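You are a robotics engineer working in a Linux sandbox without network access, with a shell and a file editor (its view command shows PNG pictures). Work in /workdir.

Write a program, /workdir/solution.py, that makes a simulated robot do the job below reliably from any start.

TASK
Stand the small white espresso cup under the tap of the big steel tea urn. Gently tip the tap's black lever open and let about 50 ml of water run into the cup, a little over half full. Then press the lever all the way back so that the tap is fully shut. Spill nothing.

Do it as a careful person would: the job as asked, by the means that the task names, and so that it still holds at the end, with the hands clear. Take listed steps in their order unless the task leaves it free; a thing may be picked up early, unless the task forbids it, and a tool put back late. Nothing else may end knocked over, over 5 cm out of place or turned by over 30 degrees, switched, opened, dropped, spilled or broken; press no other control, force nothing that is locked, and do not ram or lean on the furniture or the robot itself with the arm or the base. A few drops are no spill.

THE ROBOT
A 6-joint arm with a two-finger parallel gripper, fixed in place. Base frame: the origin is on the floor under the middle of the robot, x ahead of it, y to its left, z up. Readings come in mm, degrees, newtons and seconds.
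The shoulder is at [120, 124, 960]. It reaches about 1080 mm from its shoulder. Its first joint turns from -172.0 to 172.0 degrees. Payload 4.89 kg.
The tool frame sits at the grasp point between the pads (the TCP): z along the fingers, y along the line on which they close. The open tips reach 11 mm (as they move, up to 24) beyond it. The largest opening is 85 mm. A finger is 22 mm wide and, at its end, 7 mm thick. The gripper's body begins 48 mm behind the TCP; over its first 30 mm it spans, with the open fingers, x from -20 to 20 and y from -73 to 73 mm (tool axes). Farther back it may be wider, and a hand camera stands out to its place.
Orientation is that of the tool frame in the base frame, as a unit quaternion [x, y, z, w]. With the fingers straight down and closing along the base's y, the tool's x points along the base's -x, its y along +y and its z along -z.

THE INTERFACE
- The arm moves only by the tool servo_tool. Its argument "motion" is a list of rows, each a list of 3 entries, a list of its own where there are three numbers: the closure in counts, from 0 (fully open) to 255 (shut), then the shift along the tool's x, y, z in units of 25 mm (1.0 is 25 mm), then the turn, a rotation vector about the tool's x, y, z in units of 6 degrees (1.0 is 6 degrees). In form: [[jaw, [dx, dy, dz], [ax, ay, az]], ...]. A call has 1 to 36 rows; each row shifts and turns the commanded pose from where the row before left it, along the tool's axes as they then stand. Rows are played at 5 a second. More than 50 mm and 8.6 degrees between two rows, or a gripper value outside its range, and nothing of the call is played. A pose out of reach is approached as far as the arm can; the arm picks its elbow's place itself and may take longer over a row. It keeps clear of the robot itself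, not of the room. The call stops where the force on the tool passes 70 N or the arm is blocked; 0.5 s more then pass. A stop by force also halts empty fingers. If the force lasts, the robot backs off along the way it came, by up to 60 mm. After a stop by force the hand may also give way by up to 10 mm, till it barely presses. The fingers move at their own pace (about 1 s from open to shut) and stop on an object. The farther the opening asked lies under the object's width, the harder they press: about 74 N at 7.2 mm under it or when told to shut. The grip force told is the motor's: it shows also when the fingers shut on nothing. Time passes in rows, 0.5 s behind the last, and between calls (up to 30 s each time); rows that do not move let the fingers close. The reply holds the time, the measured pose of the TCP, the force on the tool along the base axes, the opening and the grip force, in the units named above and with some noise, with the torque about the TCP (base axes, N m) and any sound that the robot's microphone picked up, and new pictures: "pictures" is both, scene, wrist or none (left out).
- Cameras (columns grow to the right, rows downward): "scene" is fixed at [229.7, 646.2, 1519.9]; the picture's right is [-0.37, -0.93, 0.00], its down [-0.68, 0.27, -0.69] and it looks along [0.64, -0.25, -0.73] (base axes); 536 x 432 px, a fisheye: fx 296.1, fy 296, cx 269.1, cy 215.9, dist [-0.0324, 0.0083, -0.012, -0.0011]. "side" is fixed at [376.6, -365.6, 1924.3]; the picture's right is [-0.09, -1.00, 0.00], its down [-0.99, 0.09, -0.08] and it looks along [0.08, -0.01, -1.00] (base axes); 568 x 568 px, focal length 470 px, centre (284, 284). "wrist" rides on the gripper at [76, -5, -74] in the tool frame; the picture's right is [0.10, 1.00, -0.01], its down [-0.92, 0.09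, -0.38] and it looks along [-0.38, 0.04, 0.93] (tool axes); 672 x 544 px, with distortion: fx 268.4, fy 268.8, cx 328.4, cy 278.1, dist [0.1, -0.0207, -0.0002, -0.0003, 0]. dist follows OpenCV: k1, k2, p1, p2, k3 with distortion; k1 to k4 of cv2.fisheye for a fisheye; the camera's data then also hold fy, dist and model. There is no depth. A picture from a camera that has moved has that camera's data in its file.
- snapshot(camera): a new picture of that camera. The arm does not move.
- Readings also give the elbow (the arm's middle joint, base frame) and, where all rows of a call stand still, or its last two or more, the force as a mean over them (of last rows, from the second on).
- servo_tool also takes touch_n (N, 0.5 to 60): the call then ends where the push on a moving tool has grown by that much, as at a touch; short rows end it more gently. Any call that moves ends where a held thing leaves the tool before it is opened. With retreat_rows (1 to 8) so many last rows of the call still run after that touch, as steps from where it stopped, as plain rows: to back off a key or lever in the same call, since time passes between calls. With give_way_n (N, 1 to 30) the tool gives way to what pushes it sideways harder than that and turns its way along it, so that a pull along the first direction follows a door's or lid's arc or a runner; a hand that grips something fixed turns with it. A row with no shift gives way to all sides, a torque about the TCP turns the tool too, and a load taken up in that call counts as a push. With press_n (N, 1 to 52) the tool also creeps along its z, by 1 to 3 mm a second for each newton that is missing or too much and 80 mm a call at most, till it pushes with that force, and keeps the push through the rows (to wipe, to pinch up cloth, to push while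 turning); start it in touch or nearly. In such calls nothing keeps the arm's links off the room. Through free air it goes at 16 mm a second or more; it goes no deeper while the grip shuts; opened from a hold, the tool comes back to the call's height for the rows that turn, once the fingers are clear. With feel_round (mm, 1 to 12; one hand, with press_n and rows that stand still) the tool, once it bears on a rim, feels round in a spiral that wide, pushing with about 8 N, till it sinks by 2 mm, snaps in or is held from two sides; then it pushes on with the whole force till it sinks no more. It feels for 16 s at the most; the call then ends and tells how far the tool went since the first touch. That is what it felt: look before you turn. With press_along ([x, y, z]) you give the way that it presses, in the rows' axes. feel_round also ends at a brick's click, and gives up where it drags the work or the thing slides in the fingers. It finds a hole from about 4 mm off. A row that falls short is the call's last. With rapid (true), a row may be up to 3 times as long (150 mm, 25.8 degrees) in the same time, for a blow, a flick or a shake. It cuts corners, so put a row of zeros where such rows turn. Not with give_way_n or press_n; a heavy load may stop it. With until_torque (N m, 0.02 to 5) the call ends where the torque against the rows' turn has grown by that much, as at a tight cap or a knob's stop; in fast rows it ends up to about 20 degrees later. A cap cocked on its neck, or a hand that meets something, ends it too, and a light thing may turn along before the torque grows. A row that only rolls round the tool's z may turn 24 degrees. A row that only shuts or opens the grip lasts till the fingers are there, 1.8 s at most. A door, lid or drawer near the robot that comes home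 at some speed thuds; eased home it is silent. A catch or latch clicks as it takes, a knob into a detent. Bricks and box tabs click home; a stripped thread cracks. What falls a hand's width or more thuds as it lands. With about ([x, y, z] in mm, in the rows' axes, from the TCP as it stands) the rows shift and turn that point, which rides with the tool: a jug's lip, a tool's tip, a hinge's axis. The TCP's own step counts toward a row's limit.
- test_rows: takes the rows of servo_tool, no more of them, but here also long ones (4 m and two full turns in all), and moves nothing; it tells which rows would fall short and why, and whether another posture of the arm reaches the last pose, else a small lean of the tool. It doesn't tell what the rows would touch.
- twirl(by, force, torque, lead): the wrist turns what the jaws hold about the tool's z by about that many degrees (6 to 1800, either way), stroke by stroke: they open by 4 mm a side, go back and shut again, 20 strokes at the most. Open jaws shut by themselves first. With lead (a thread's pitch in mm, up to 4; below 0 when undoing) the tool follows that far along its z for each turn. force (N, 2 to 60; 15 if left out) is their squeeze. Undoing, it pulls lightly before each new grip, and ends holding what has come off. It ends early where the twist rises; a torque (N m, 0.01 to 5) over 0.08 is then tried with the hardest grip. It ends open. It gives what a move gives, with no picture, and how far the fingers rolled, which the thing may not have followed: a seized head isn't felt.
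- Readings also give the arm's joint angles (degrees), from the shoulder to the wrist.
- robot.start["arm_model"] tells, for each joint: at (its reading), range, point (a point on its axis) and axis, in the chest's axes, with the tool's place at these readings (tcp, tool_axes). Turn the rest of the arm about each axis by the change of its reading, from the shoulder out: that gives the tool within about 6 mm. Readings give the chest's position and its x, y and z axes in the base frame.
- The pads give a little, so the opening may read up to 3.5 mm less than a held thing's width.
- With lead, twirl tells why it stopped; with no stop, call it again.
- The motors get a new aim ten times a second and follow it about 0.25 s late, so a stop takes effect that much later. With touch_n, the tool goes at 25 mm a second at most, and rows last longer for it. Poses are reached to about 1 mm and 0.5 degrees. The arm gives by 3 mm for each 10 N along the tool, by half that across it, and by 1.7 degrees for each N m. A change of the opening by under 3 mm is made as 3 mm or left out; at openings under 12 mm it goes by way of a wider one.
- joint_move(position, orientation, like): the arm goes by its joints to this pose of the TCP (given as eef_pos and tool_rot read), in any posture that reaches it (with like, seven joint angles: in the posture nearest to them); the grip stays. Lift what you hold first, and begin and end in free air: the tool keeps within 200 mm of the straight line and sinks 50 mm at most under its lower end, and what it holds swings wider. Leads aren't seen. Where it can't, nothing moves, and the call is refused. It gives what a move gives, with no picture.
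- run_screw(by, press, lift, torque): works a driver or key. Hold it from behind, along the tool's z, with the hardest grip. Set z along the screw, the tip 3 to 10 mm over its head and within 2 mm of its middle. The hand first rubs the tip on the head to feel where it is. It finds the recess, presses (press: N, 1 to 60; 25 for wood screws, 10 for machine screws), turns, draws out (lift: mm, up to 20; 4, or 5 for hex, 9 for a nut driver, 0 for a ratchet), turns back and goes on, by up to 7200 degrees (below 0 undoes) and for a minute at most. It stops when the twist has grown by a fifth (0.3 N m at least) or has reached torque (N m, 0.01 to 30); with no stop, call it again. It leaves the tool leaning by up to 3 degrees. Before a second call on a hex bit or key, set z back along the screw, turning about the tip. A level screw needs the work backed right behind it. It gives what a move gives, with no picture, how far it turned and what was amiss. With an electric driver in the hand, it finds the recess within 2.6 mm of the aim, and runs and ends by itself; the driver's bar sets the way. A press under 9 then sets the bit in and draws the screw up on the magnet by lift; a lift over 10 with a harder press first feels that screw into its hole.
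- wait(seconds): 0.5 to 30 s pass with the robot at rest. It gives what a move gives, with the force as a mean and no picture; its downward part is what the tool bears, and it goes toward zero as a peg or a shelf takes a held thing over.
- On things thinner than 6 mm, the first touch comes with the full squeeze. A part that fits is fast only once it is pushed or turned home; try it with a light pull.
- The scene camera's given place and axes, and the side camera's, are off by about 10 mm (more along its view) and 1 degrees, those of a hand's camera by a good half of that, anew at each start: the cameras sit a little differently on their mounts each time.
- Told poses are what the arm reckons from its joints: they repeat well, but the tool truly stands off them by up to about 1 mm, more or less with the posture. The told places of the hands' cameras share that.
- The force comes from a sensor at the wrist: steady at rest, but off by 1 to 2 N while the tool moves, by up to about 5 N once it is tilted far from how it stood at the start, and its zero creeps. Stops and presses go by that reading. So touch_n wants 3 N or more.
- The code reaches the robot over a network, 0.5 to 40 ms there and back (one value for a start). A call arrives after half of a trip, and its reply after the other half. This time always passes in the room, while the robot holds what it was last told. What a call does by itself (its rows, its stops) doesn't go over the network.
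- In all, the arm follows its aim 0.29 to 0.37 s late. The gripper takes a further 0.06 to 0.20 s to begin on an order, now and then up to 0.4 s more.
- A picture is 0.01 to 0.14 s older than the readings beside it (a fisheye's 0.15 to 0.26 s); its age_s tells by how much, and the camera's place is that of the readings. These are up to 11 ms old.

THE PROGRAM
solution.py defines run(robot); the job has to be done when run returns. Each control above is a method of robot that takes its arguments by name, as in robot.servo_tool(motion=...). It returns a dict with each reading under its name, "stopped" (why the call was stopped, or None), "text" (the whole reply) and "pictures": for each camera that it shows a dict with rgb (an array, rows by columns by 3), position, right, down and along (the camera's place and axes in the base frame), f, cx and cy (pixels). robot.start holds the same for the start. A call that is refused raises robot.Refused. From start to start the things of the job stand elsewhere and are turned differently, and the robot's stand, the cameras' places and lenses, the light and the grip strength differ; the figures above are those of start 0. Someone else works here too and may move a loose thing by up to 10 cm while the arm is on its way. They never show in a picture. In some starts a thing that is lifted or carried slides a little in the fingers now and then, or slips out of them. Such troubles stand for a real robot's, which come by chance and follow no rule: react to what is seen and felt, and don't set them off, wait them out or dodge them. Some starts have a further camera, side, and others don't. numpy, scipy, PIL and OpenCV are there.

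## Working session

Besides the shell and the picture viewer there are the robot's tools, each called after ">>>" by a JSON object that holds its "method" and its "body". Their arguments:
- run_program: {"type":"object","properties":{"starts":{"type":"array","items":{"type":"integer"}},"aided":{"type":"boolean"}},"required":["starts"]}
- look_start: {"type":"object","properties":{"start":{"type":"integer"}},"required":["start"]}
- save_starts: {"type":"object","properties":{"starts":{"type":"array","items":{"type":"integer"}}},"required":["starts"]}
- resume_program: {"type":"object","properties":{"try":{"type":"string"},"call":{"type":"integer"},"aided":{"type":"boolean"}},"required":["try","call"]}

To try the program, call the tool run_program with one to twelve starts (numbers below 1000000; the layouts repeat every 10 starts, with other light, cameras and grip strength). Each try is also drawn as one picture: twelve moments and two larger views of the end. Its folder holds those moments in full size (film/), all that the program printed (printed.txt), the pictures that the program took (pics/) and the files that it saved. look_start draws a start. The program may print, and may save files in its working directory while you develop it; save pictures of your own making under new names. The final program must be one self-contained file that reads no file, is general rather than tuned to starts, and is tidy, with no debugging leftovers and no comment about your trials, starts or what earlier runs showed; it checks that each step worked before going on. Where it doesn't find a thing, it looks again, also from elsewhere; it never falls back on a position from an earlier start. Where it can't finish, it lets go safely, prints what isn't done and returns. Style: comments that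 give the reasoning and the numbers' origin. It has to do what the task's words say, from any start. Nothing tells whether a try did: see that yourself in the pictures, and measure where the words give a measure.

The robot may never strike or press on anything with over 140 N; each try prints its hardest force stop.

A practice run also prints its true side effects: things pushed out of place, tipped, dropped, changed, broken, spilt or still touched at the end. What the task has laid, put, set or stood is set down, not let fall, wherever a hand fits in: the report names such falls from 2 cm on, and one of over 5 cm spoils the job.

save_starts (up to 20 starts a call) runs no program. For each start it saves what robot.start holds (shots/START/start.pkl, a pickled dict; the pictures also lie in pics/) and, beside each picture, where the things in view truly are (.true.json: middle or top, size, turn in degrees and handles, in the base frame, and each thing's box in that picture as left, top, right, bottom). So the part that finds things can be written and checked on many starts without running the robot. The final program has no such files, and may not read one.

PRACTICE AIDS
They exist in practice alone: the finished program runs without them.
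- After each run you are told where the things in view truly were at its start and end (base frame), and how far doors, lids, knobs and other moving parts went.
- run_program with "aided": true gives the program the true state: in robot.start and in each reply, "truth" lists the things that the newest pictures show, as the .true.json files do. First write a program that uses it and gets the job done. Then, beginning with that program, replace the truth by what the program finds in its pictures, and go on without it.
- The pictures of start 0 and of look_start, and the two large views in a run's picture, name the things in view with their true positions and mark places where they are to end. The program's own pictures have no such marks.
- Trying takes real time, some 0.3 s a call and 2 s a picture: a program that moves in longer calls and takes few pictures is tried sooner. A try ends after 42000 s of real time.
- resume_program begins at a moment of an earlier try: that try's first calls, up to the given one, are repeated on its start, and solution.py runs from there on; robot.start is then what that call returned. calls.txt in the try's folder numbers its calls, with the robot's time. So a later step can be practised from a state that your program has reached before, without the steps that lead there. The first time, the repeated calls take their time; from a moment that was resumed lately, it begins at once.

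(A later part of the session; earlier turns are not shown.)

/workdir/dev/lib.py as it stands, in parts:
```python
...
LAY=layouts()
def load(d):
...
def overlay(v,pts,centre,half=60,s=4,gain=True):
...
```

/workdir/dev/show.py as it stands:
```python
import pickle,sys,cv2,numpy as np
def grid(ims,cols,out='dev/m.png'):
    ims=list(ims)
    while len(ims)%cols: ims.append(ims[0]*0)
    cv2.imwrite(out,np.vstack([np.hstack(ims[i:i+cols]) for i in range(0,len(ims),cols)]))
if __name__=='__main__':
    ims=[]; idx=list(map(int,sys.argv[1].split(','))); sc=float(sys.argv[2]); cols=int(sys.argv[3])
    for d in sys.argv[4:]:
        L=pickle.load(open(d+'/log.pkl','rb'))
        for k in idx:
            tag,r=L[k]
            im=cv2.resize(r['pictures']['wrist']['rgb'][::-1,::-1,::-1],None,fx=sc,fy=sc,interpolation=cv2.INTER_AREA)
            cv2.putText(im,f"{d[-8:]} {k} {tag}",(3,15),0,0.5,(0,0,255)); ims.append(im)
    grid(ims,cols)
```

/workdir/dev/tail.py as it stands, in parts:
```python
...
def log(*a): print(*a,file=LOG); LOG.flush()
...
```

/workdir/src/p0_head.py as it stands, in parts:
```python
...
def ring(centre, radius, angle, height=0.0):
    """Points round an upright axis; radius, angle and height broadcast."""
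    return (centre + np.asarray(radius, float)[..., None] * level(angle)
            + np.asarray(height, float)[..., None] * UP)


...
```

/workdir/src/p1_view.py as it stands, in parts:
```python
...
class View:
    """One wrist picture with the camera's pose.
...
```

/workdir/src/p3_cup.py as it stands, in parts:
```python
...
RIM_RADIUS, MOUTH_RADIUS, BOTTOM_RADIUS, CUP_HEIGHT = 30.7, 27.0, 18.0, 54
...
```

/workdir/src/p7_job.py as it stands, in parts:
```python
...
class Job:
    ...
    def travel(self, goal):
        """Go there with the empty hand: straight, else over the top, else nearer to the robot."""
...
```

>>> {"method": "run_program", "body": {"starts": [20,21,22,23,24], "aided": true}}

```text
start 20: the program ran to its end; ended at 258 s after 186 calls; force stops 0; side effects: none; picture: runs/017_start20/film.png
truly, at the start (base frame, mm): espresso cup middle [547.0, -543.0, 910.0], turned 75.0 degrees; tea urn tap lever middle [490.0, -666.0, 1053.0], turned to 0.0 degrees (shut 0.0, open 60.0); teapot lid middle [249.0, -589.0, 1010.0], turned -154.0 degrees; teapot middle [252.0, -587.0, 941.0], turned -154.0 degrees
truly, at the end (base frame, mm): espresso cup middle [491.0, -645.0, 910.0], turned 81.0 degrees; teapot lid middle [249.0, -589.0, 1010.0], turned -154.0 degrees; teapot middle [252.0, -587.0, 941.0], turned -154.0 degrees; tea urn tap lever middle [492.0, -672.0, 1053.0], turned to -0.0 degrees (shut 0.0, open 60.0)
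truly, parts that move: tea urn tap lever turns from 0 (shut) to 60 (open) degrees: 0 at the start, 0 to 6.6 on the way, -0 at the end; tea urn heat dial turns from 180 (shut) to 0 (open) degrees: 180 at the start, 180 to 180 on the way, 180 at the end
Done: the cup holds about 54 ml, and the tap is shut.

start 21: the program ran to its end; ended at 200 s after 139 calls; force stops 0; side effects: none; picture: runs/017_start21/film.png
truly, at the start (base frame, mm): espresso cup middle [403.0, -411.0, 933.0], turned -138.0 degrees
truly, at the end (base frame, mm): espresso cup middle [356.0, -712.0, 933.0], turned 114.0 degrees; teapot lid middle [141.0, -644.0, 1036.0], turned 160.0 degrees; tea urn tap lever middle [367.0, -728.0, 1081.0], turned to 0.0 degrees (shut 0.0, open 60.0)
truly, parts that move: tea urn tap lever turns from 0 (shut) to 60 (open) degrees: 0 at the start, 0 to 7.2 on the way, 0 at the end; tea urn heat dial turns from 180 (shut) to 0 (open) degrees: 180 at the start, 180 to 180 on the way, 180 at the end
Done: the cup holds about 51 ml, and the tap is shut.

start 22: the program ran to its end; ended at 314 s after 207 calls; force stops 0; side effects: tea urn was pushed out of place; picture: runs/017_start22/film.png
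truly, at the start (base frame, mm): espresso cup middle [642.0, -544.0, 901.0], turned -51.0 degrees; teapot lid middle [104.0, -549.0, 1001.0], turned 159.0 degrees; teapot middle [107.0, -550.0, 932.0], turned 159.0 degrees; tea bag middle [-119.0, -601.0, 882.0]; tea bag middle [-127.0, -679.0, 882.0]; tea bag middle [-207.0, -592.0, 882.0]; tea box middle [-171.0, -674.0, 894.0], turned 174.0 degrees; teapot lid middle [13.0, -858.0, 1001.0], turned -159.0 degrees
truly, at the end (base frame, mm): espresso cup middle [404.0, -750.0, 901.0], turned -158.0 degrees; teapot lid middle [104.0, -549.0, 1001.0], turned 159.0 degrees
truly, parts that move: tea urn tap lever turns from 0 (shut) to 60 (open) degrees: 0 at the start, 0 to 8 on the way, 0 at the end; hot chocolate machine mains switch turns from 0 (shut) to 50 (open) degrees: -0 at the start, -0 to -0 on the way, -0 at the end; tea urn heat dial turns from 180 (shut) to 0 (open) degrees: 180 at the start, 180 to 180 on the way, 180 at the end; tea top drawer slides from 0 (shut) to 392 (open) mm: 0 at the start, 0 to 0 on the way, 0 at the end
Done: the cup holds about 56 ml, and the tap is shut.

start 23: the program ran to its end; ended at 232 s after 152 calls; force stops 0; side effects: none; picture: runs/017_start23/film.png
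truly, at the start (base frame, mm): espresso cup middle [432.0, -300.0, 945.0], turned 39.0 degrees; teapot lid middle [242.0, -588.0, 1049.0], turned 156.0 degrees; teapot middle [245.0, -590.0, 978.0], turned 156.0 degrees
truly, at the end (base frame, mm): espresso cup middle [561.0, -588.0, 945.0], turned 60.0 degrees; teapot lid middle [242.0, -588.0, 1049.0], turned 156.0 degrees; tea urn tap lever middle [555.0, -605.0, 1095.0], turned to 0.0 degrees (shut 0.0, open 60.0); teapot middle [245.0, -590.0, 978.0], turned 156.0 degrees
truly, parts that move: tea urn tap lever turns from 0 (shut) to 60 (open) degrees: 0 at the start, 0 to 6.7 on the way, 0 at the end; tea urn heat dial turns from 180 (shut) to 0 (open) degrees: 180 at the start, 180 to 180 on the way, 180 at the end
Done: the cup holds about 50 ml, and the tap is shut.

start 24: the program ran to its end; ended at 175 s after 118 calls; force stops 0; side effects: none; picture: runs/017_start24/film.png
truly, at the start (base frame, mm): espresso cup middle [803.0, -338.0, 926.0], turned 58.0 degrees; teapot lid middle [183.0, -589.0, 1028.0], turned 165.0 degrees; teapot middle [186.0, -590.0, 958.0], turned 165.0 degrees; tea urn tap lever middle [517.0, -632.0, 1072.0], turned to 0.0 degrees (shut 0.0, open 60.0); tea bag middle [-3.0, -660.0, 907.0]
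truly, at the end (base frame, mm): espresso cup middle [521.0, -611.0, 926.0], turned 74.0 degrees; teapot lid middle [183.0, -589.0, 1028.0], turned 165.0 degrees; tea urn tap lever middle [517.0, -632.0, 1072.0], turned to 0.0 degrees (shut 0.0, open 60.0)
truly, parts that move: tea urn tap lever turns from 0 (shut) to 60 (open) degrees: 0 at the start, 0 to 6.6 on the way, 0 at the end; tea urn heat dial turns from 180 (shut) to 0 (open) degrees: 180 at the start, 180 to 180 on the way, 180 at the end; hot chocolate machine mains switch turns from 0 (shut) to 50 (open) degrees: -0 at the start, -0 to -0 on the way, -0 at the end; half cup button slides from 0 (shut) to 4 (open) mm: -0 at the start, -0 to -0 on the way, -0 at the end; tea top drawer slides from 0 (shut) to 400 (open) mm: 0 at the start, 0 to 0 on the way, 0 at the end
Done: the cup holds about 52 ml, and the tap is shut.
```

```bash
cd /workdir; sed -n '/find_urn/,$p' runs/017_start22/log.txt | grep -v snap | cut -c1-210
```

```text
find_urn RAISED Unfinished("the urn's tap wasn't found")
== 114.5 v23 stand_clear None 
77 129.5 19  [289.8, -363.9, 1309.3] [-1.3, -1.4, -0.4] 85.2 0.0 
80 132.0 9  [412.8, -245.0, 1309.9] [-0.6, -2.2, -1.1] 85.2 0.0 
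83 134.6 9  [481.8, -86.5, 1310.2] [-0.6, -0.8, -0.5] 85.2 0.0 
86 137.1 9  [481.3, 86.1, 1310.1] [-0.4, -1.3, 0.3] 85.2 0.0 
89 139.6 9  [412.6, 245.2, 1309.6] [0.1, -0.6, -0.1] 85.2 0.0 
92 142.1 9  [288.2, 364.3, 1310.4] [0.4, 0.3, 0.9] 85.2 0.1 
95 151.3 36  [630.6, -439.4, 1155.6] [-1.5, -0.5, -0.7] 85.2 0.1 
96 153.8 9  [706.6, -617.7, 1121.7] [-2.4, -0.7, -1.3] 85.2 0.0 
inspect_urn RAISED Unfinished('the arm fell short of where it had to go')
find_urn RAISED Unfinished('the arm fell short of where it had to go')
98 158.9 22  [370.7, -297.4, 1310.9] [-1.4, -2.3, -0.9] 85.2 0.1 
== 158.9 v6 stand_clear None 
100 161.0 7  [288.2, -365.0, 1309.6] [-0.3, -1.4, -0.5] 85.2 0.1 
103 163.5 9  [412.9, -245.2, 1310.0] [-1.3, -1.3, -0.4] 85.2 0.1 
106 166.0 9  [481.6, -86.5, 1310.9] [-1.0, -1.8, -0.5] 85.2 0.0 
109 168.5 9  [481.6, 85.9, 1309.9] [-0.7, -1.4, 0.0] 85.2 0.1 
112 171.0 9  [412.5, 245.1, 1310.5] [0.2, -1.0, -0.5] 85.2 0.0 
115 173.5 9  [287.0, 364.2, 1310.4] [0.8, -0.1, 1.0] 85.2 0.0 
118 182.7 36  [378.0, -499.1, 1167.0] [-1.0, -0.9, -0.7] 85.2 0.1 
119 184.0 3  [382.5, -547.0, 1159.8] [-1.5, -1.6, -1.0] 85.2 0.1 
122 186.9 11  [148.1, -631.6, 1161.6] [-1.8, -1.5, -0.6] 85.2 0.1 
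125 190.5 11  [378.1, -670.4, 1095.5] [-1.9, -1.6, -0.6] 85.2 0.0 
128 192.4 6  [439.0, -670.3, 1097.2] [-2.5, -1.5, -1.7] 85.2 0.0 
131 194.3 6  [491.5, -701.4, 1096.6] [-2.0, -1.4, -0.5] 85.2 0.0 
== 194.3 v11 inspect_urn True 
== 194.3 v11 find_urn None [ 419.4 -748.4 1018.9] 873.9 0.976 0.979
134 199.9 12  [654.9, -492.9, 1068.5] [-1.1, -1.5, -0.7] 85.2 0.0 
137 201.8 6  [605.9, -507.5, 1068.0] [-1.4, -1.4, -0.4] 85.2 0.1 
140 203.7 6  [595.6, -558.6, 1068.2] [-1.1, -0.7, -0.2] 85.2 0.0 
== 203.7 v14 find_cup [3] [ 630.1 -530.2  927. ] w 0.99 h 310.0 lean 0 s 1.95 off 303.4
144 208.5 5  [624.7, -528.2, 1003.6] [-0.6, -0.8, 0.1] 85.2 0.1 
== 208.5 v14 begin_plan plan m 4.9 c 6.9 handle -40 appr [ 625.2 -529.3 1004.   -10.    80.     0. ] way [array([ 625.2, -529.3,  941. ,  -10. ,   52. ,    0. ]), array([ 445.8, -694.6,  941. , -117. ,   52. , 
== 208.5 v15 cup_has_stayed True 
146 211.9 13  [625.8, -530.4, 947.6] [-0.8, -0.6, -0.2] 85.2 0.0 [([642.0, -544.0, 901.0], -51.0, 0, [874.0, 929.0]), 0.0]
== 211.9 v16 cup_has_stayed True 
148 213.9 6  [625.7, -529.3, 924.6] [-1.0, -0.3, 0.1] 85.2 0.0 [([642.0, -544.0, 901.0], -51.0, 0, [874.0, 929.0]), 0.0]
== 213.9 v17 cup_has_stayed True 
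150 217.0 11  [624.8, -529.2, 923.6] [-0.9, -1.8, -0.8] 85.2 0.1 [([642.0, -544.0, 901.0], -51.0, 0, [874.0, 929.0]), 0.0]
151 219.1 5  [624.7, -529.3, 923.7] [-0.9, -2.0, -0.6] 60.5 23.0 [([642.0, -545.0, 901.0], -52.0, 0, [874.0, 929.0]), 0.0]
== 219.1 v17 grip_cup True 
152 229.6 36  [455.2, -685.0, 940.6] [-1.9, -1.4, -1.9] 60.5 23.1 [([437.0, -699.0, 918.0], -153.0, 1, [891.0, 946.0]), 0.0]
153 233.0 9  [422.5, -738.9, 940.8] [-1.2, -1.5, -2.5] 60.5 22.8 [([404.0, -751.0, 919.0], -158.0, 1, [891.0, 947.0]), 0.0]
154 236.6 20 stopped in row 15: the force on the tool changed by as much as was asked; the commanded po [422.9, -738.7, 923.6] [-2.3, -1.7, 0.7] 60.5 22.8 [([404.0, -751.0, 901.0], -158.0, 0, [874.0, 929.0]), 0
155 238.4 4  [422.9, -738.7, 923.6] [-2.4, -2.0, 0.5] 85.2 0.2 
156 242.1 15  [441.7, -700.2, 979.3] [-2.3, -2.0, -1.0] 85.2 0.0 [([404.0, -750.0, 901.0], -158.0, 0, [874.0, 929.0]), 0.0]
== 242.1 v17 let_go None 
158 244.1 6  [501.3, -694.4, 1066.4] [-1.8, -1.1, -0.3] 85.2 0.0 
161 246.0 6  [410.8, -659.5, 1067.9] [-1.6, -0.7, -0.5] 85.2 0.1 
164 247.9 6  [328.9, -712.0, 1067.2] [-1.1, -1.4, -0.6] 85.2 0.0 
== 247.9 v20 find_cup [3] [ 420.8 -742.1  929.2] w 0.99 h 200.0 lean 0 s 2.91 off 6.5
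== 247.9 v20 stand_cup None 
167 253.2 10  [428.2, -719.5, 1112.2] [-1.6, -1.4, -1.6] 85.2 0.0 
169 255.8 6  [428.1, -719.5, 1112.3] [-1.7, -1.3, -1.4] 40.3 0.0 [([404.0, -750.0, 901.0], -158.0, 0, [874.0, 929.0]), 0.0]
170 258.6 11  [421.6, -742.1, 1068.3] [-2.1, -1.1, -0.1] 40.3 0.1 [([404.0, -750.0, 901.0], -158.0, 0, [874.0, 929.0]), 0.0]
171 260.2 0  [421.6, -742.1, 1068.3] [-1.9, -1.4, 0.2] 40.3 0.0 
172 262.2 4  [421.6, -742.1, 1068.3] [-1.6, -2.1, 0.1] 17.5 19.8 
173 263.7 0  [421.6, -742.1, 1068.3] [-2.0, -0.9, 0.4] 17.5 20.2 
174 264.6 1  [421.6, -742.1, 1068.3] [-1.8, -1.9, 0.0] 17.5 19.6 [([404.0, -750.0, 901.0], -158.0, 0, [874.0, 929.0]), 0.0]
== 264.6 v21 water [  0.  264.6] 
175 266.6 6  [423.3, -736.8, 1067.1] [-1.8, -3.2, -0.4] 17.5 19.9 
176 267.5 1  [423.3, -736.7, 1067.1] [-2.0, -2.2, -1.0] 17.5 20.4 [([404.0, -750.0, 901.0], -158.0, 0, [874.0, 929.0]), 6.5]
== 267.5 v21 water [  0.  267.5] 
177 268.5 1  [423.3, -736.7, 1067.1] [-1.9, -2.5, -0.7] 17.5 19.9 [([404.0, -750.0, 901.0], -158.0, 0, [874.0, 929.0]), 6.5]
== 268.5 v21 water [  0.  268.5] 
178 269.5 1  [423.3, -736.7, 1067.1] [-2.0, -1.4, -0.9] 17.5 19.7 [([404.0, -750.0, 901.0], -158.0, 0, [874.0, 929.0]), 6.5]
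== 269.5 v21 water [  0.  269.5] 
179 270.9 3  [423.6, -735.4, 1066.9] [-2.4, -3.4, -0.7] 17.5 19.8 
180 271.8 1  [423.6, -735.4, 1066.9] [-2.5, -2.0, -0.3] 17.5 19.3 [([404.0, -750.0, 901.0], -158.0, 0, [874.0, 929.0]), 8.0]
== 271.8 v21 water [ 19.  271.8] 
181 272.8 1  [423.6, -735.4, 1066.9] [-2.3, -2.1, -0.6] 17.5 20.2 [([404.0, -750.0, 901.0], -158.0, 0, [874.0, 929.0]), 8.0]
== 272.8 v21 water [ 23.2 272.8] 
182 273.8 1  [423.6, -735.4, 1066.9] [-2.0, -2.2, -0.3] 17.5 20.0 [([404.0, -750.0, 901.0], -158.0, 0, [874.0, 929.0]), 8.0]
== 273.8 v21 water [ 26.1 273.8] 
183 274.8 1  [423.6, -735.4, 1066.9] [-2.1, -2.0, -0.4] 17.5 19.8 [([404.0, -750.0, 901.0], -158.0, 0, [874.0, 929.0]), 8.0]
== 274.8 v21 water [ 29.4 274.8] 
184 275.8 1  [423.6, -735.4, 1066.9] [-2.5, -1.9, -0.4] 17.5 20.1 [([404.0, -750.0, 901.0], -158.0, 0, [874.0, 929.0]), 8.0]
== 275.8 v21 water [ 32.9 275.8] 
185 276.8 1  [423.6, -735.4, 1066.9] [-2.5, -2.0, -0.6] 17.5 19.5 [([404.0, -750.0, 901.0], -158.0, 0, [874.0, 929.0]), 8.0]
== 276.8 v21 water [ 35.7 276.8] 
186 277.8 1  [423.6, -735.4, 1066.9] [-2.1, -2.6, -0.8] 17.5 19.5 [([404.0, -750.0, 901.0], -158.0, 0, [874.0, 929.0]), 8.0]
== 277.8 v21 water [ 39.4 277.8] 
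187 278.8 1  [423.6, -735.4, 1066.9] [-2.5, -1.4, -0.7] 17.5 20.0 [([404.0, -750.0, 901.0], -158.0, 0, [874.0, 929.0]), 8.0]
== 278.8 v21 water [ 42.8 278.8] 
188 279.9 1  [423.6, -735.4, 1066.9] [-2.2, -2.3, -0.4] 17.5 20.1 [([404.0, -750.0, 901.0], -158.0, 0, [874.0, 929.0]), 8.0]
== 279.9 v21 water [ 45.9 279.9] 
189 280.9 1  [423.6, -735.4, 1066.9] [-2.7, -1.3, -0.3] 17.5 20.0 [([404.0, -750.0, 901.0], -158.0, 0, [874.0, 929.0]), 8.0]
== 280.9 v21 water [ 49.5 280.9] 
190 281.9 1  [423.6, -735.4, 1066.9] [-2.3, -1.4, -0.7] 17.5 20.7 [([404.0, -750.0, 901.0], -158.0, 0, [874.0, 929.0]), 8.0]
== 281.9 v21 water [ 53.2 281.9] 
191 283.5 4  [421.7, -742.2, 1068.4] [0.2, 0.0, 0.6] 17.5 19.8 
192 284.4 1  [421.7, -742.2, 1068.4] [0.1, -1.0, -0.1] 17.5 20.0 [([404.0, -750.0, 901.0], -158.0, 0, [874.0, 929.0]), -0.0]
== 284.4 v21 water [ 56.5 284.4] 
193 285.4 1  [421.7, -742.3, 1068.5] [0.7, -0.9, 0.3] 17.5 19.2 [([404.0, -750.0, 901.0], -158.0, 0, [874.0, 929.0]), 0.0]
== 285.4 v21 water [ 57.  285.4] 
194 286.7 2  [421.6, -742.3, 1068.5] [0.4, -0.3, 0.5] 17.5 19.9 
195 288.2 0  [421.6, -742.3, 1068.5] [0.1, -0.8, 0.7] 17.5 20.0 
196 289.2 2  [421.6, -742.6, 1068.6] [0.2, 1.7, -0.4] 17.5 20.3 
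197 290.7 0  [421.6, -742.6, 1068.6] [0.3, 1.5, -0.6] 17.5 20.5 
198 291.8 2  [421.3, -743.4, 1069.1] [-0.3, 6.2, -0.4] 17.5 19.9 
199 293.3 0  [421.3, -743.5, 1069.1] [-0.3, 5.4, -1.2] 17.5 20.4 
== 293.3 v21 press_shut True 
200 296.0 4  [421.3, -743.5, 1069.1] [-1.8, -0.9, -0.9] 40.3 0.0 
201 298.1 7  [427.3, -720.8, 1112.3] [-1.8, -0.9, -0.8] 40.3 0.0 
202 300.6 5  [427.4, -720.8, 1112.3] [-1.7, -1.2, -1.0] 85.2 0.0 
== 300.6 v21 work_tap True 
203 301.5 1  [427.3, -720.8, 1112.3] [-1.7, -1.3, -0.6] 85.2 0.0 [([404.0, -750.0, 901.0], -158.0, 0, [874.0, 929.0]), 0.0]
== 301.5 v21 water [ 56.5 301.5] 
204 308.1 0  [427.3, -720.8, 1112.3] [-1.8, -1.1, -0.8] 85.2 0.0 
205 309.0 1  [427.4, -720.8, 1112.3] [-2.0, -1.3, -0.9] 85.2 0.1 [([404.0, -750.0, 901.0], -158.0, 0, [874.0, 929.0]), 0.0]
== 309.0 v21 water [ 56.5 309. ] 
== 309.0 v21 draw_water 56.49591054054967 
207 313.6 19  [287.9, -364.9, 1308.8] [-0.8, -2.3, -0.2] 85.2 0.2 
== 313.6 v21 stand_clear None 
```

```bash
cd /workdir && sed -n '1,/find_urn/p' runs/017_start22/log.txt | grep -v snap | cut -c1-200; cat > dev/t17.py <<'E'
from lib import *
print({k:v for k,v in LAY[2].items() if k!='all'})
F=sorted(glob.glob('runs/017_start22/pics/*wrist.png')); print(len(F),F[:3])
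ims=[]
for k,f in enumerate(F[:30]):
    im=cv2.resize(cv2.imread(f)[::-1,::-1],(320,256),interpolation=cv2.INTER_AREA); cv2.putText(im,f[-13:-10],(3,15),0,.5,(0,0,255)); ims.append(im)
grid(ims,6)
E
timeout 100 python dev/t17.py
```

```text
2 3.6 14  [295.0, -406.3, 1178.8] [-0.5, -0.6, -0.6] 85.2 0.0 
4 7.3 15  [287.4, -364.1, 1309.8] [-1.6, -1.7, -1.1] 85.2 0.1 
7 9.8 9  [413.8, -246.0, 1309.5] [-1.1, -1.9, -0.6] 85.2 0.0 
10 12.4 9  [481.3, -86.8, 1310.6] [-1.0, -0.8, -0.2] 85.2 0.1 
13 14.9 9  [481.2, 86.7, 1310.5] [-0.7, -0.8, -0.3] 85.2 0.1 
16 17.4 9  [412.3, 244.9, 1311.1] [0.0, -0.2, 0.3] 85.2 0.0 
19 19.9 9  [287.6, 364.8, 1310.3] [0.3, 0.6, 0.6] 85.2 0.1 
22 29.5 36  [631.7, -437.4, 1162.0] [-1.0, -1.3, -0.6] 85.2 0.0 
23 31.9 9  [708.1, -615.9, 1128.4] [-1.4, -0.7, -0.9] 85.2 0.0 
26 35.0 12  [511.2, -767.8, 1130.3] [4.8, 2.9, 1.0] 84.5 0.0 
== 35.0 v8 inspect_urn False 
29 41.2 22  [286.8, -367.3, 1311.4] [-1.5, -1.7, -0.2] 85.2 0.1 
32 43.7 9  [412.9, -244.4, 1309.8] [-1.3, -2.4, -0.4] 85.2 0.1 
35 46.2 9  [480.7, -86.8, 1310.5] [-1.4, -1.4, -0.4] 85.2 0.0 
38 48.7 9  [480.1, 85.7, 1310.3] [-0.3, -1.9, -0.5] 85.2 0.1 
41 51.2 9  [412.8, 245.7, 1310.4] [0.4, -0.5, -0.4] 85.2 0.0 
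43 test would fall short: row 5, 6 (row 5: the arm would meet the robot's body; short by 11.0 mm and 2.0 degrees; no clear posture reaches the last pose from here; it does with the tool turned by [-14
45 62.2 35  [661.3, -552.4, 1167.7] [-1.4, -1.1, -0.9] 85.2 0.0 
48 65.1 11  [468.7, -707.2, 1173.0] [-0.7, -1.1, -0.7] 85.2 0.0 
51 72.9 12  [710.4, -734.9, 1061.3] [-1.3, -2.1, -1.0] 85.2 0.0 
== 72.9 v16 inspect_urn False 
53 test would fall short: row 22, 23 (row 22: the arm would meet the robot's body; short by 6.0 mm and 1.0 degrees; no clear posture reaches the last pose from here; it does with the tool turned by [-
55 86.3 29  [414.0, -243.9, 1309.6] [-1.6, -1.9, -1.1] 85.2 0.2 
58 88.8 9  [481.5, -87.0, 1310.1] [-0.9, -0.9, -0.2] 85.2 0.1 
61 91.3 9  [480.3, 87.2, 1310.4] [-0.7, -0.9, -0.5] 85.2 0.0 
64 93.8 9  [412.5, 244.6, 1310.8] [-0.3, -0.2, 0.6] 85.2 0.0 
67 96.3 9  [287.5, 364.3, 1310.5] [0.0, 0.7, 0.7] 85.2 0.0 
70 109.9 36  [624.1, -456.0, 1183.5] [-1.2, -1.1, -1.5] 85.2 0.0 
71 111.5 5  [661.7, -547.3, 1169.1] [-0.7, -1.5, -1.0] 85.2 0.1 
74 114.5 11  [468.4, -700.9, 1172.0] [-1.1, -0.8, -0.9] 85.2 0.0 
== 114.5 v23 inspect_urn False 
find_urn RAISED Unfinished("the urn's tap wasn't found")
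{'cup': array([ 630.04, -529.23,  929.  ]), 'handle': -51.0, 'z0': 874.0, 'cupr': 29.5, 'pivot': array([ 473., -683., 1019.]), 'out': 74.99507961713978, 's': np.float64(0.9797297297297297), 'urn': array([ 433.43, -830.63, 1019.  ])}
81 ['runs/017_start22/pics/000_wrist.png', 'runs/017_start22/pics/001_wrist.png', 'runs/017_start22/pics/006_wrist.png']
```

View /workdir/dev/m.png

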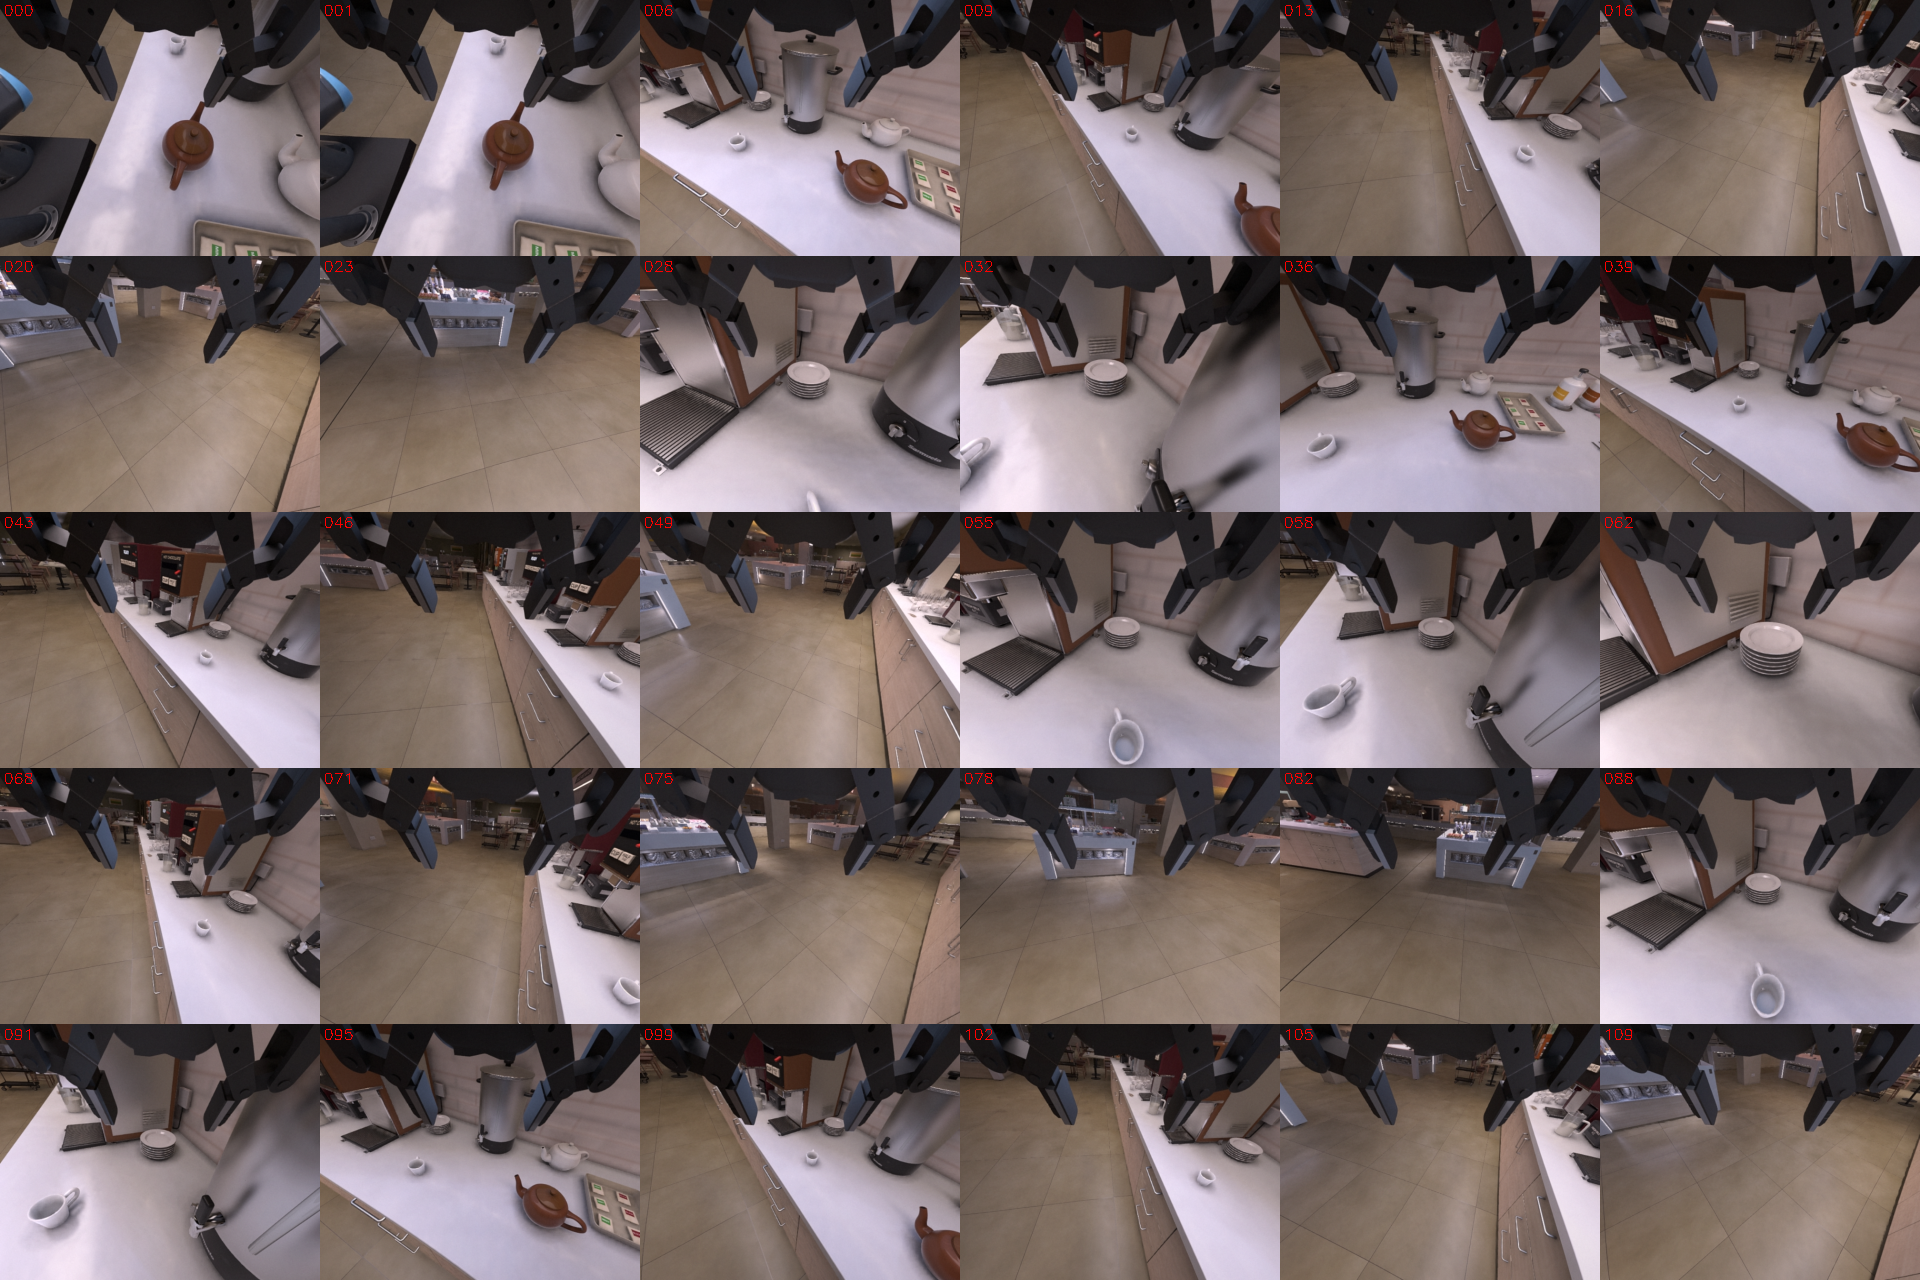

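```bash
cd /workdir
cat runs/017_start22/pics/006_wrist.json; echo; ls runs/017_start22/pics | head -12; grep -c . runs/017_start22/calls.txt; grep -H '==.*urn' runs/017_start2[0134]/log.txt | cut -c1-150; sed -n '/stand_cup/,$p' runs/017_start20/log.txt | grep -v 'snap\|water\|\[(\[' | cut -c1-110
```

```text
{"position": [251.6, -268.2, 1353.5], "right": [0.9344, 0.3485, -0.0746], "down": [0.28, -0.5886, 0.7584], "along": [0.2205, -0.7295, -0.6474], "f": 265.6, "cx": 324.2, "cy": 276.6, "fy": 266.0, "dist": [0.0908, -0.0249, 0.0008, -0.0008, 0], "model": "radial", "age_s": 0.03}
000_scene.json
000_scene.png
000_side.json
000_side.png
000_wrist.json
000_wrist.png
001_wrist.json
001_wrist.png
006_wrist.json
006_wrist.png
009_wrist.json
009_wrist.png
207
runs/017_start20/log.txt:== 36.2 v11 inspect_urn True 
runs/017_start20/log.txt:== 36.2 v11 find_urn None [ 489.9 -666.4 1028.3] 883.1 0.978 0.981
runs/017_start21/log.txt:== 38.2 v11 inspect_urn True 
runs/017_start21/log.txt:== 38.2 v11 find_urn None [ 367.9 -728.5 1054.6] 904.6 1.014 1.014
runs/017_start23/log.txt:== 38.2 v11 inspect_urn True 
runs/017_start23/log.txt:== 38.2 v11 find_urn None [ 554.5 -604.9 1068.4] 916.8 1.023 1.024
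runs/017_start24/log.txt:== 37.5 v11 inspect_urn True 
runs/017_start24/log.txt:== 37.5 v11 find_urn None [ 516.8 -632.4 1045.7] 897.5 0.997 1.001
== 82.3 v20 stand_cup None 
68 87.6 10  [483.7, -636.5, 1122.0] [-1.7, -0.5, 0.1] 84.8 0.1 
72 94.6 0  [488.4, -659.0, 1078.0] [-1.2, -0.4, 0.4] 39.7 0.0 
73 96.5 4  [488.4, -659.0, 1078.0] [-1.4, 0.0, 0.1] 17.6 17.0 
74 98.0 0  [488.4, -659.0, 1078.0] [-1.2, -0.1, 0.0] 17.6 16.8 
76 100.8 6  [487.3, -653.4, 1076.5] [0.1, -3.7, 0.0] 17.6 17.1 
98 122.0 3  [488.2, -658.4, 1078.1] [-0.3, 3.1, 0.8] 17.6 17.7 
101 124.9 2  [488.2, -658.5, 1078.1] [0.0, 2.4, 0.5] 17.6 17.0 
102 126.4 0  [488.2, -658.5, 1078.1] [-0.5, 2.7, 0.7] 17.6 17.0 
103 127.4 2  [488.4, -659.4, 1078.3] [-0.2, 1.6, 0.3] 17.6 17.0 
104 128.9 0  [488.4, -659.4, 1078.3] [0.1, 2.1, -0.2] 17.6 17.5 
105 130.0 2  [488.5, -660.1, 1078.4] [-0.7, 4.4, -0.2] 17.6 17.5 
106 131.5 0  [488.5, -660.1, 1078.4] [-0.7, 4.5, -0.2] 17.6 17.5 
107 132.5 2  [488.6, -661.1, 1078.5] [-0.5, 5.0, 0.3] 17.6 17.5 
108 134.0 0  [488.6, -661.1, 1078.5] [-0.6, 4.8, 0.2] 17.6 17.3 
109 135.0 2  [488.6, -661.6, 1078.5] [-1.1, 4.9, -0.1] 17.6 17.2 
110 136.6 0  [488.6, -661.6, 1078.5] [-0.8, 4.5, -0.1] 17.6 17.5 
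111 137.6 2  [488.8, -662.6, 1078.5] [-1.7, 5.0, -0.1] 17.6 17.8 
112 139.1 0  [488.9, -662.6, 1078.5] [-1.8, 4.8, 0.0] 17.6 17.2 
113 140.1 2  [488.9, -663.7, 1078.6] [-1.9, 3.9, 0.7] 17.6 16.6 
114 141.6 0  [488.9, -663.7, 1078.6] [-1.7, 3.9, 1.1] 17.6 17.4 
115 142.7 2  [489.0, -665.0, 1078.6] [-1.4, 3.5, 0.0] 17.6 17.5 
116 144.2 0  [489.0, -665.1, 1078.6] [-1.2, 3.7, 0.2] 17.6 17.3 
117 145.2 2  [489.2, -665.5, 1078.7] [-1.5, 4.0, 0.0] 17.6 16.7 
118 146.7 0  [489.3, -665.4, 1078.7] [-1.7, 3.8, 0.3] 17.6 18.0 
== 146.7 v21 press_shut False 
119 148.5 4  [489.6, -666.4, 1079.0] [-0.7, -0.2, 0.3] 40.3 0.0 
120 150.6 7  [483.2, -637.0, 1122.2] [-1.0, -0.5, 0.5] 40.3 0.1 
121 152.8 5  [483.3, -637.0, 1122.1] [-0.8, -0.4, 0.5] 85.3 0.0 
== 152.8 v21 work_tap False 
123 160.3 0  [483.3, -637.0, 1122.1] [-1.1, -0.4, 0.3] 85.3 0.0 
126 162.3 2  [483.9, -637.6, 1121.6] [-1.0, -0.3, -0.2] 85.3 0.1 
128 165.0 6  [483.9, -637.5, 1121.6] [-0.9, -0.1, -0.1] 39.9 0.1 
129 167.8 11  [488.1, -659.6, 1078.5] [-1.2, 0.1, 0.2] 39.9 0.0 
130 169.3 0  [488.2, -659.5, 1078.5] [-1.1, 0.2, 0.2] 39.9 0.0 
131 171.1 4  [488.0, -659.6, 1078.5] [-1.1, -0.1, 0.6] 17.6 17.2 
132 172.7 0  [488.0, -659.6, 1078.5] [-1.1, 0.0, 0.6] 17.6 16.9 
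136 176.6 2  [488.1, -659.7, 1078.6] [-3.1, 1.7, 1.0] 17.6 16.8 
137 178.1 0  [488.2, -659.7, 1078.6] [-3.2, 1.7, 0.9] 17.6 17.3 
138 179.1 2  [488.3, -660.1, 1078.5] [-3.6, 3.0, 0.7] 17.6 16.4 
139 180.6 0  [488.3, -660.2, 1078.5] [-3.7, 2.7, 0.8] 17.6 17.2 
140 181.7 2  [489.5, -660.9, 1078.8] [-3.3, 3.6, 0.8] 17.6 17.2 
141 183.2 0  [489.5, -660.9, 1078.8] [-3.2, 3.9, 0.7] 17.6 17.7 
142 184.2 2  [489.5, -661.2, 1078.9] [-1.5, 3.3, 0.8] 17.6 16.8 
143 185.7 0  [489.5, -661.3, 1078.9] [-1.8, 3.8, 1.4] 17.6 17.0 
144 186.7 2  [489.8, -662.3, 1079.1] [-2.1, 4.3, 0.0] 17.6 16.4 
145 188.2 0  [489.8, -662.3, 1079.1] [-1.8, 4.5, -0.1] 17.6 17.0 
146 189.3 2  [490.0, -663.4, 1079.1] [-1.0, 3.7, 0.1] 17.6 17.2 
147 190.8 0  [490.0, -663.4, 1079.1] [-1.2, 3.9, -0.1] 17.6 17.4 
148 191.8 2  [490.1, -663.8, 1079.2] [-1.0, 4.0, 0.7] 17.6 17.7 
149 193.3 0  [490.1, -663.8, 1079.2] [-1.3, 4.2, 1.1] 17.6 17.3 
150 194.4 2  [490.0, -665.2, 1079.5] [-1.0, 4.9, 0.7] 17.6 17.8 
151 195.9 0  [490.0, -665.3, 1079.5] [-1.0, 4.9, 0.4] 17.6 17.1 
152 196.9 2  [490.0, -665.6, 1079.6] [-1.1, 4.2, 0.4] 17.6 17.2 
153 198.4 0  [490.0, -665.6, 1079.6] [-1.3, 4.0, 0.4] 17.6 17.2 
== 198.4 v22 press_shut False 
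154 200.7 4  [490.0, -665.6, 1079.6] [-0.6, -0.2, 0.2] 40.3 0.2 
155 202.7 7  [483.9, -637.9, 1121.6] [-1.0, -0.4, -0.4] 40.3 0.1 
156 204.9 5  [483.8, -638.0, 1121.3] [-0.7, -0.3, 0.4] 85.3 0.1 
== 204.9 v22 work_tap False 
158 212.4 0  [483.8, -638.0, 1121.3] [-0.9, -0.4, 0.4] 85.3 0.1 
161 214.4 2  [483.0, -637.4, 1122.4] [-1.1, -0.2, 0.0] 85.3 0.1 
163 216.9 6  [483.0, -637.4, 1122.4] [-1.0, -0.4, 0.1] 39.9 0.1 
164 219.9 12  [489.0, -660.3, 1077.8] [-1.1, -0.5, 0.4] 39.9 0.1 
165 221.4 0  [489.0, -660.4, 1077.9] [-1.0, -0.5, 0.4] 39.9 0.2 
166 223.8 4  [489.0, -660.4, 1077.9] [-1.2, -0.6, 0.5] 17.6 16.9 
167 225.4 0  [489.0, -660.4, 1077.9] [-1.3, -0.6, 0.6] 17.6 17.7 
171 229.3 2  [489.0, -660.4, 1077.9] [-0.9, -0.6, 0.4] 17.6 17.3 
172 230.8 0  [489.0, -660.4, 1077.9] [-1.4, -0.5, 0.6] 17.6 16.8 
173 231.9 2  [489.1, -661.0, 1078.3] [-3.0, 2.7, 1.8] 17.6 17.4 
174 233.4 0  [489.1, -661.0, 1078.3] [-2.9, 2.7, 2.0] 17.6 17.0 
175 234.4 2  [489.7, -662.0, 1078.5] [-2.2, 3.7, 1.4] 17.6 16.9 
176 235.9 0  [489.7, -662.0, 1078.5] [-2.0, 3.5, 1.4] 17.6 16.8 
177 236.9 2  [489.9, -662.4, 1078.6] [-2.0, 4.7, 0.7] 17.6 17.0 
178 238.5 0  [489.9, -662.4, 1078.6] [-1.9, 4.6, 1.0] 17.6 16.7 
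== 238.5 v23 press_shut True 
179 240.7 4  [489.9, -662.3, 1078.6] [-1.0, -0.3, 0.2] 40.3 0.0 
180 242.7 7  [483.5, -638.8, 1121.3] [-1.1, -0.8, 0.2] 40.3 0.1 
181 245.2 5  [483.5, -638.8, 1121.3] [-1.1, -1.1, 0.1] 84.8 0.0 
== 245.2 v23 work_tap True 
183 252.7 0  [483.5, -638.9, 1121.3] [-1.0, -0.8, 0.3] 84.8 0.0 
186 257.7 17  [296.7, -358.6, 1309.6] [-0.4, -0.5, -0.2] 84.8 0.2 
== 257.7 v23 stand_clear None 
```

```bash
cd /workdir
cat > dev/series.py <<'E'
import sys,re,glob,numpy as np
np.set_printoptions(precision=1,suppress=True,linewidth=250)
for d in sys.argv[1:]:
    L=open(d+'/log.txt').read()
    W=np.array([[float(a),float(b)] for a,b in re.findall(r' water \[\s*([\d.]+)\s+([\d.]+)\s*\]',L)])
    if not len(W): print(d,'no water'); continue
    t=W[:,1]-W[0,1]; w=W[:,0]; n=np.argmax(np.r_[False,False,np.diff(t)[1:]>1.6]&(w>35)); ok=(w>15)&(np.arange(len(w))<n)
    q,b=np.polyfit(t[ok],w[ok],1)
    print(d[5:],re.findall(r'find_cup.*',L)[-1][13:],re.findall(r'find_urn None.*\] (\S+)',L)[-1],'\n   ',w[:5],w[n-2:n+2],f'q {q:.2f} t0 {-b/q:.1f} integral {q*(t[n-1]-1.1+0.7):.1f} final {w[-1]}')
E
python dev/series.py runs/017_*; cat > dev/t18.py <<'E'
from lib import *
ims=[]
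for d in sorted(glob.glob('runs/017_*')):
    D=pickle.load(open(d+'/d.pkl','rb')); cup=SimpleNamespace(**D['cup'])
    for k in (0,1,2,3,4,-1):
        v=View(D['pour'][k][1]['pictures']['wrist'],D['fix']); ims.append(overlay(v,ring(cup.rim,MOUTH_RADIUS*cup.wide,np.arange(0,360,30.)),cup.rim,75,2))
grid(ims,6)
E
timeout 100 python dev/t18.py
```

```text
017_start20 [ 488.  -663.1  938.2] w 0.99 h 82.0 lean 0 s 2.86 off 3.8 883.1 
    [ 0.   0.   0.   9.5 12.9] [48.6 50.5 52.8 53.3] q 2.35 t0 0.3 integral 50.4 final 53.7
017_start21 [ 364.5 -728.4  960.6] w 1.02 h 114.0 lean 0 s 2.81 off 3.4 904.6 
    [ 0.   9.5 11.7 14.6 17. ] [49.9 52.7 54.2 50.8] q 2.90 t0 -0.1 integral 51.3 final 51.3
017_start22 [ 420.8 -742.1  929.2] w 0.99 h 200.0 lean 0 s 2.91 off 6.5 873.9 
    [ 0.  0.  0.  0. 19.] [49.5 53.2 56.5 57. ] q 3.32 t0 1.3 integral 56.1 final 56.5
017_start23 [ 551.3 -604.9  973.5] w 1.04 h 62.0 lean 0 s 2.96 off 3.2 916.8 
    [ 0.   9.5  0.  14.9 17.3] [48.8 51.7 51.2 50.7] q 2.59 t0 -0.8 integral 48.4 final 50.2
017_start24 [ 515.1 -629.   953.1] w 1.02 h 74.0 lean 0 s 2.93 off 3.8 897.5 
    [ 0.   8.6 11.4 11.1 16. ] [50.  52.9 51.4 50.9] q 2.53 t0 -0.5 integral 50.4 final 52.4
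```

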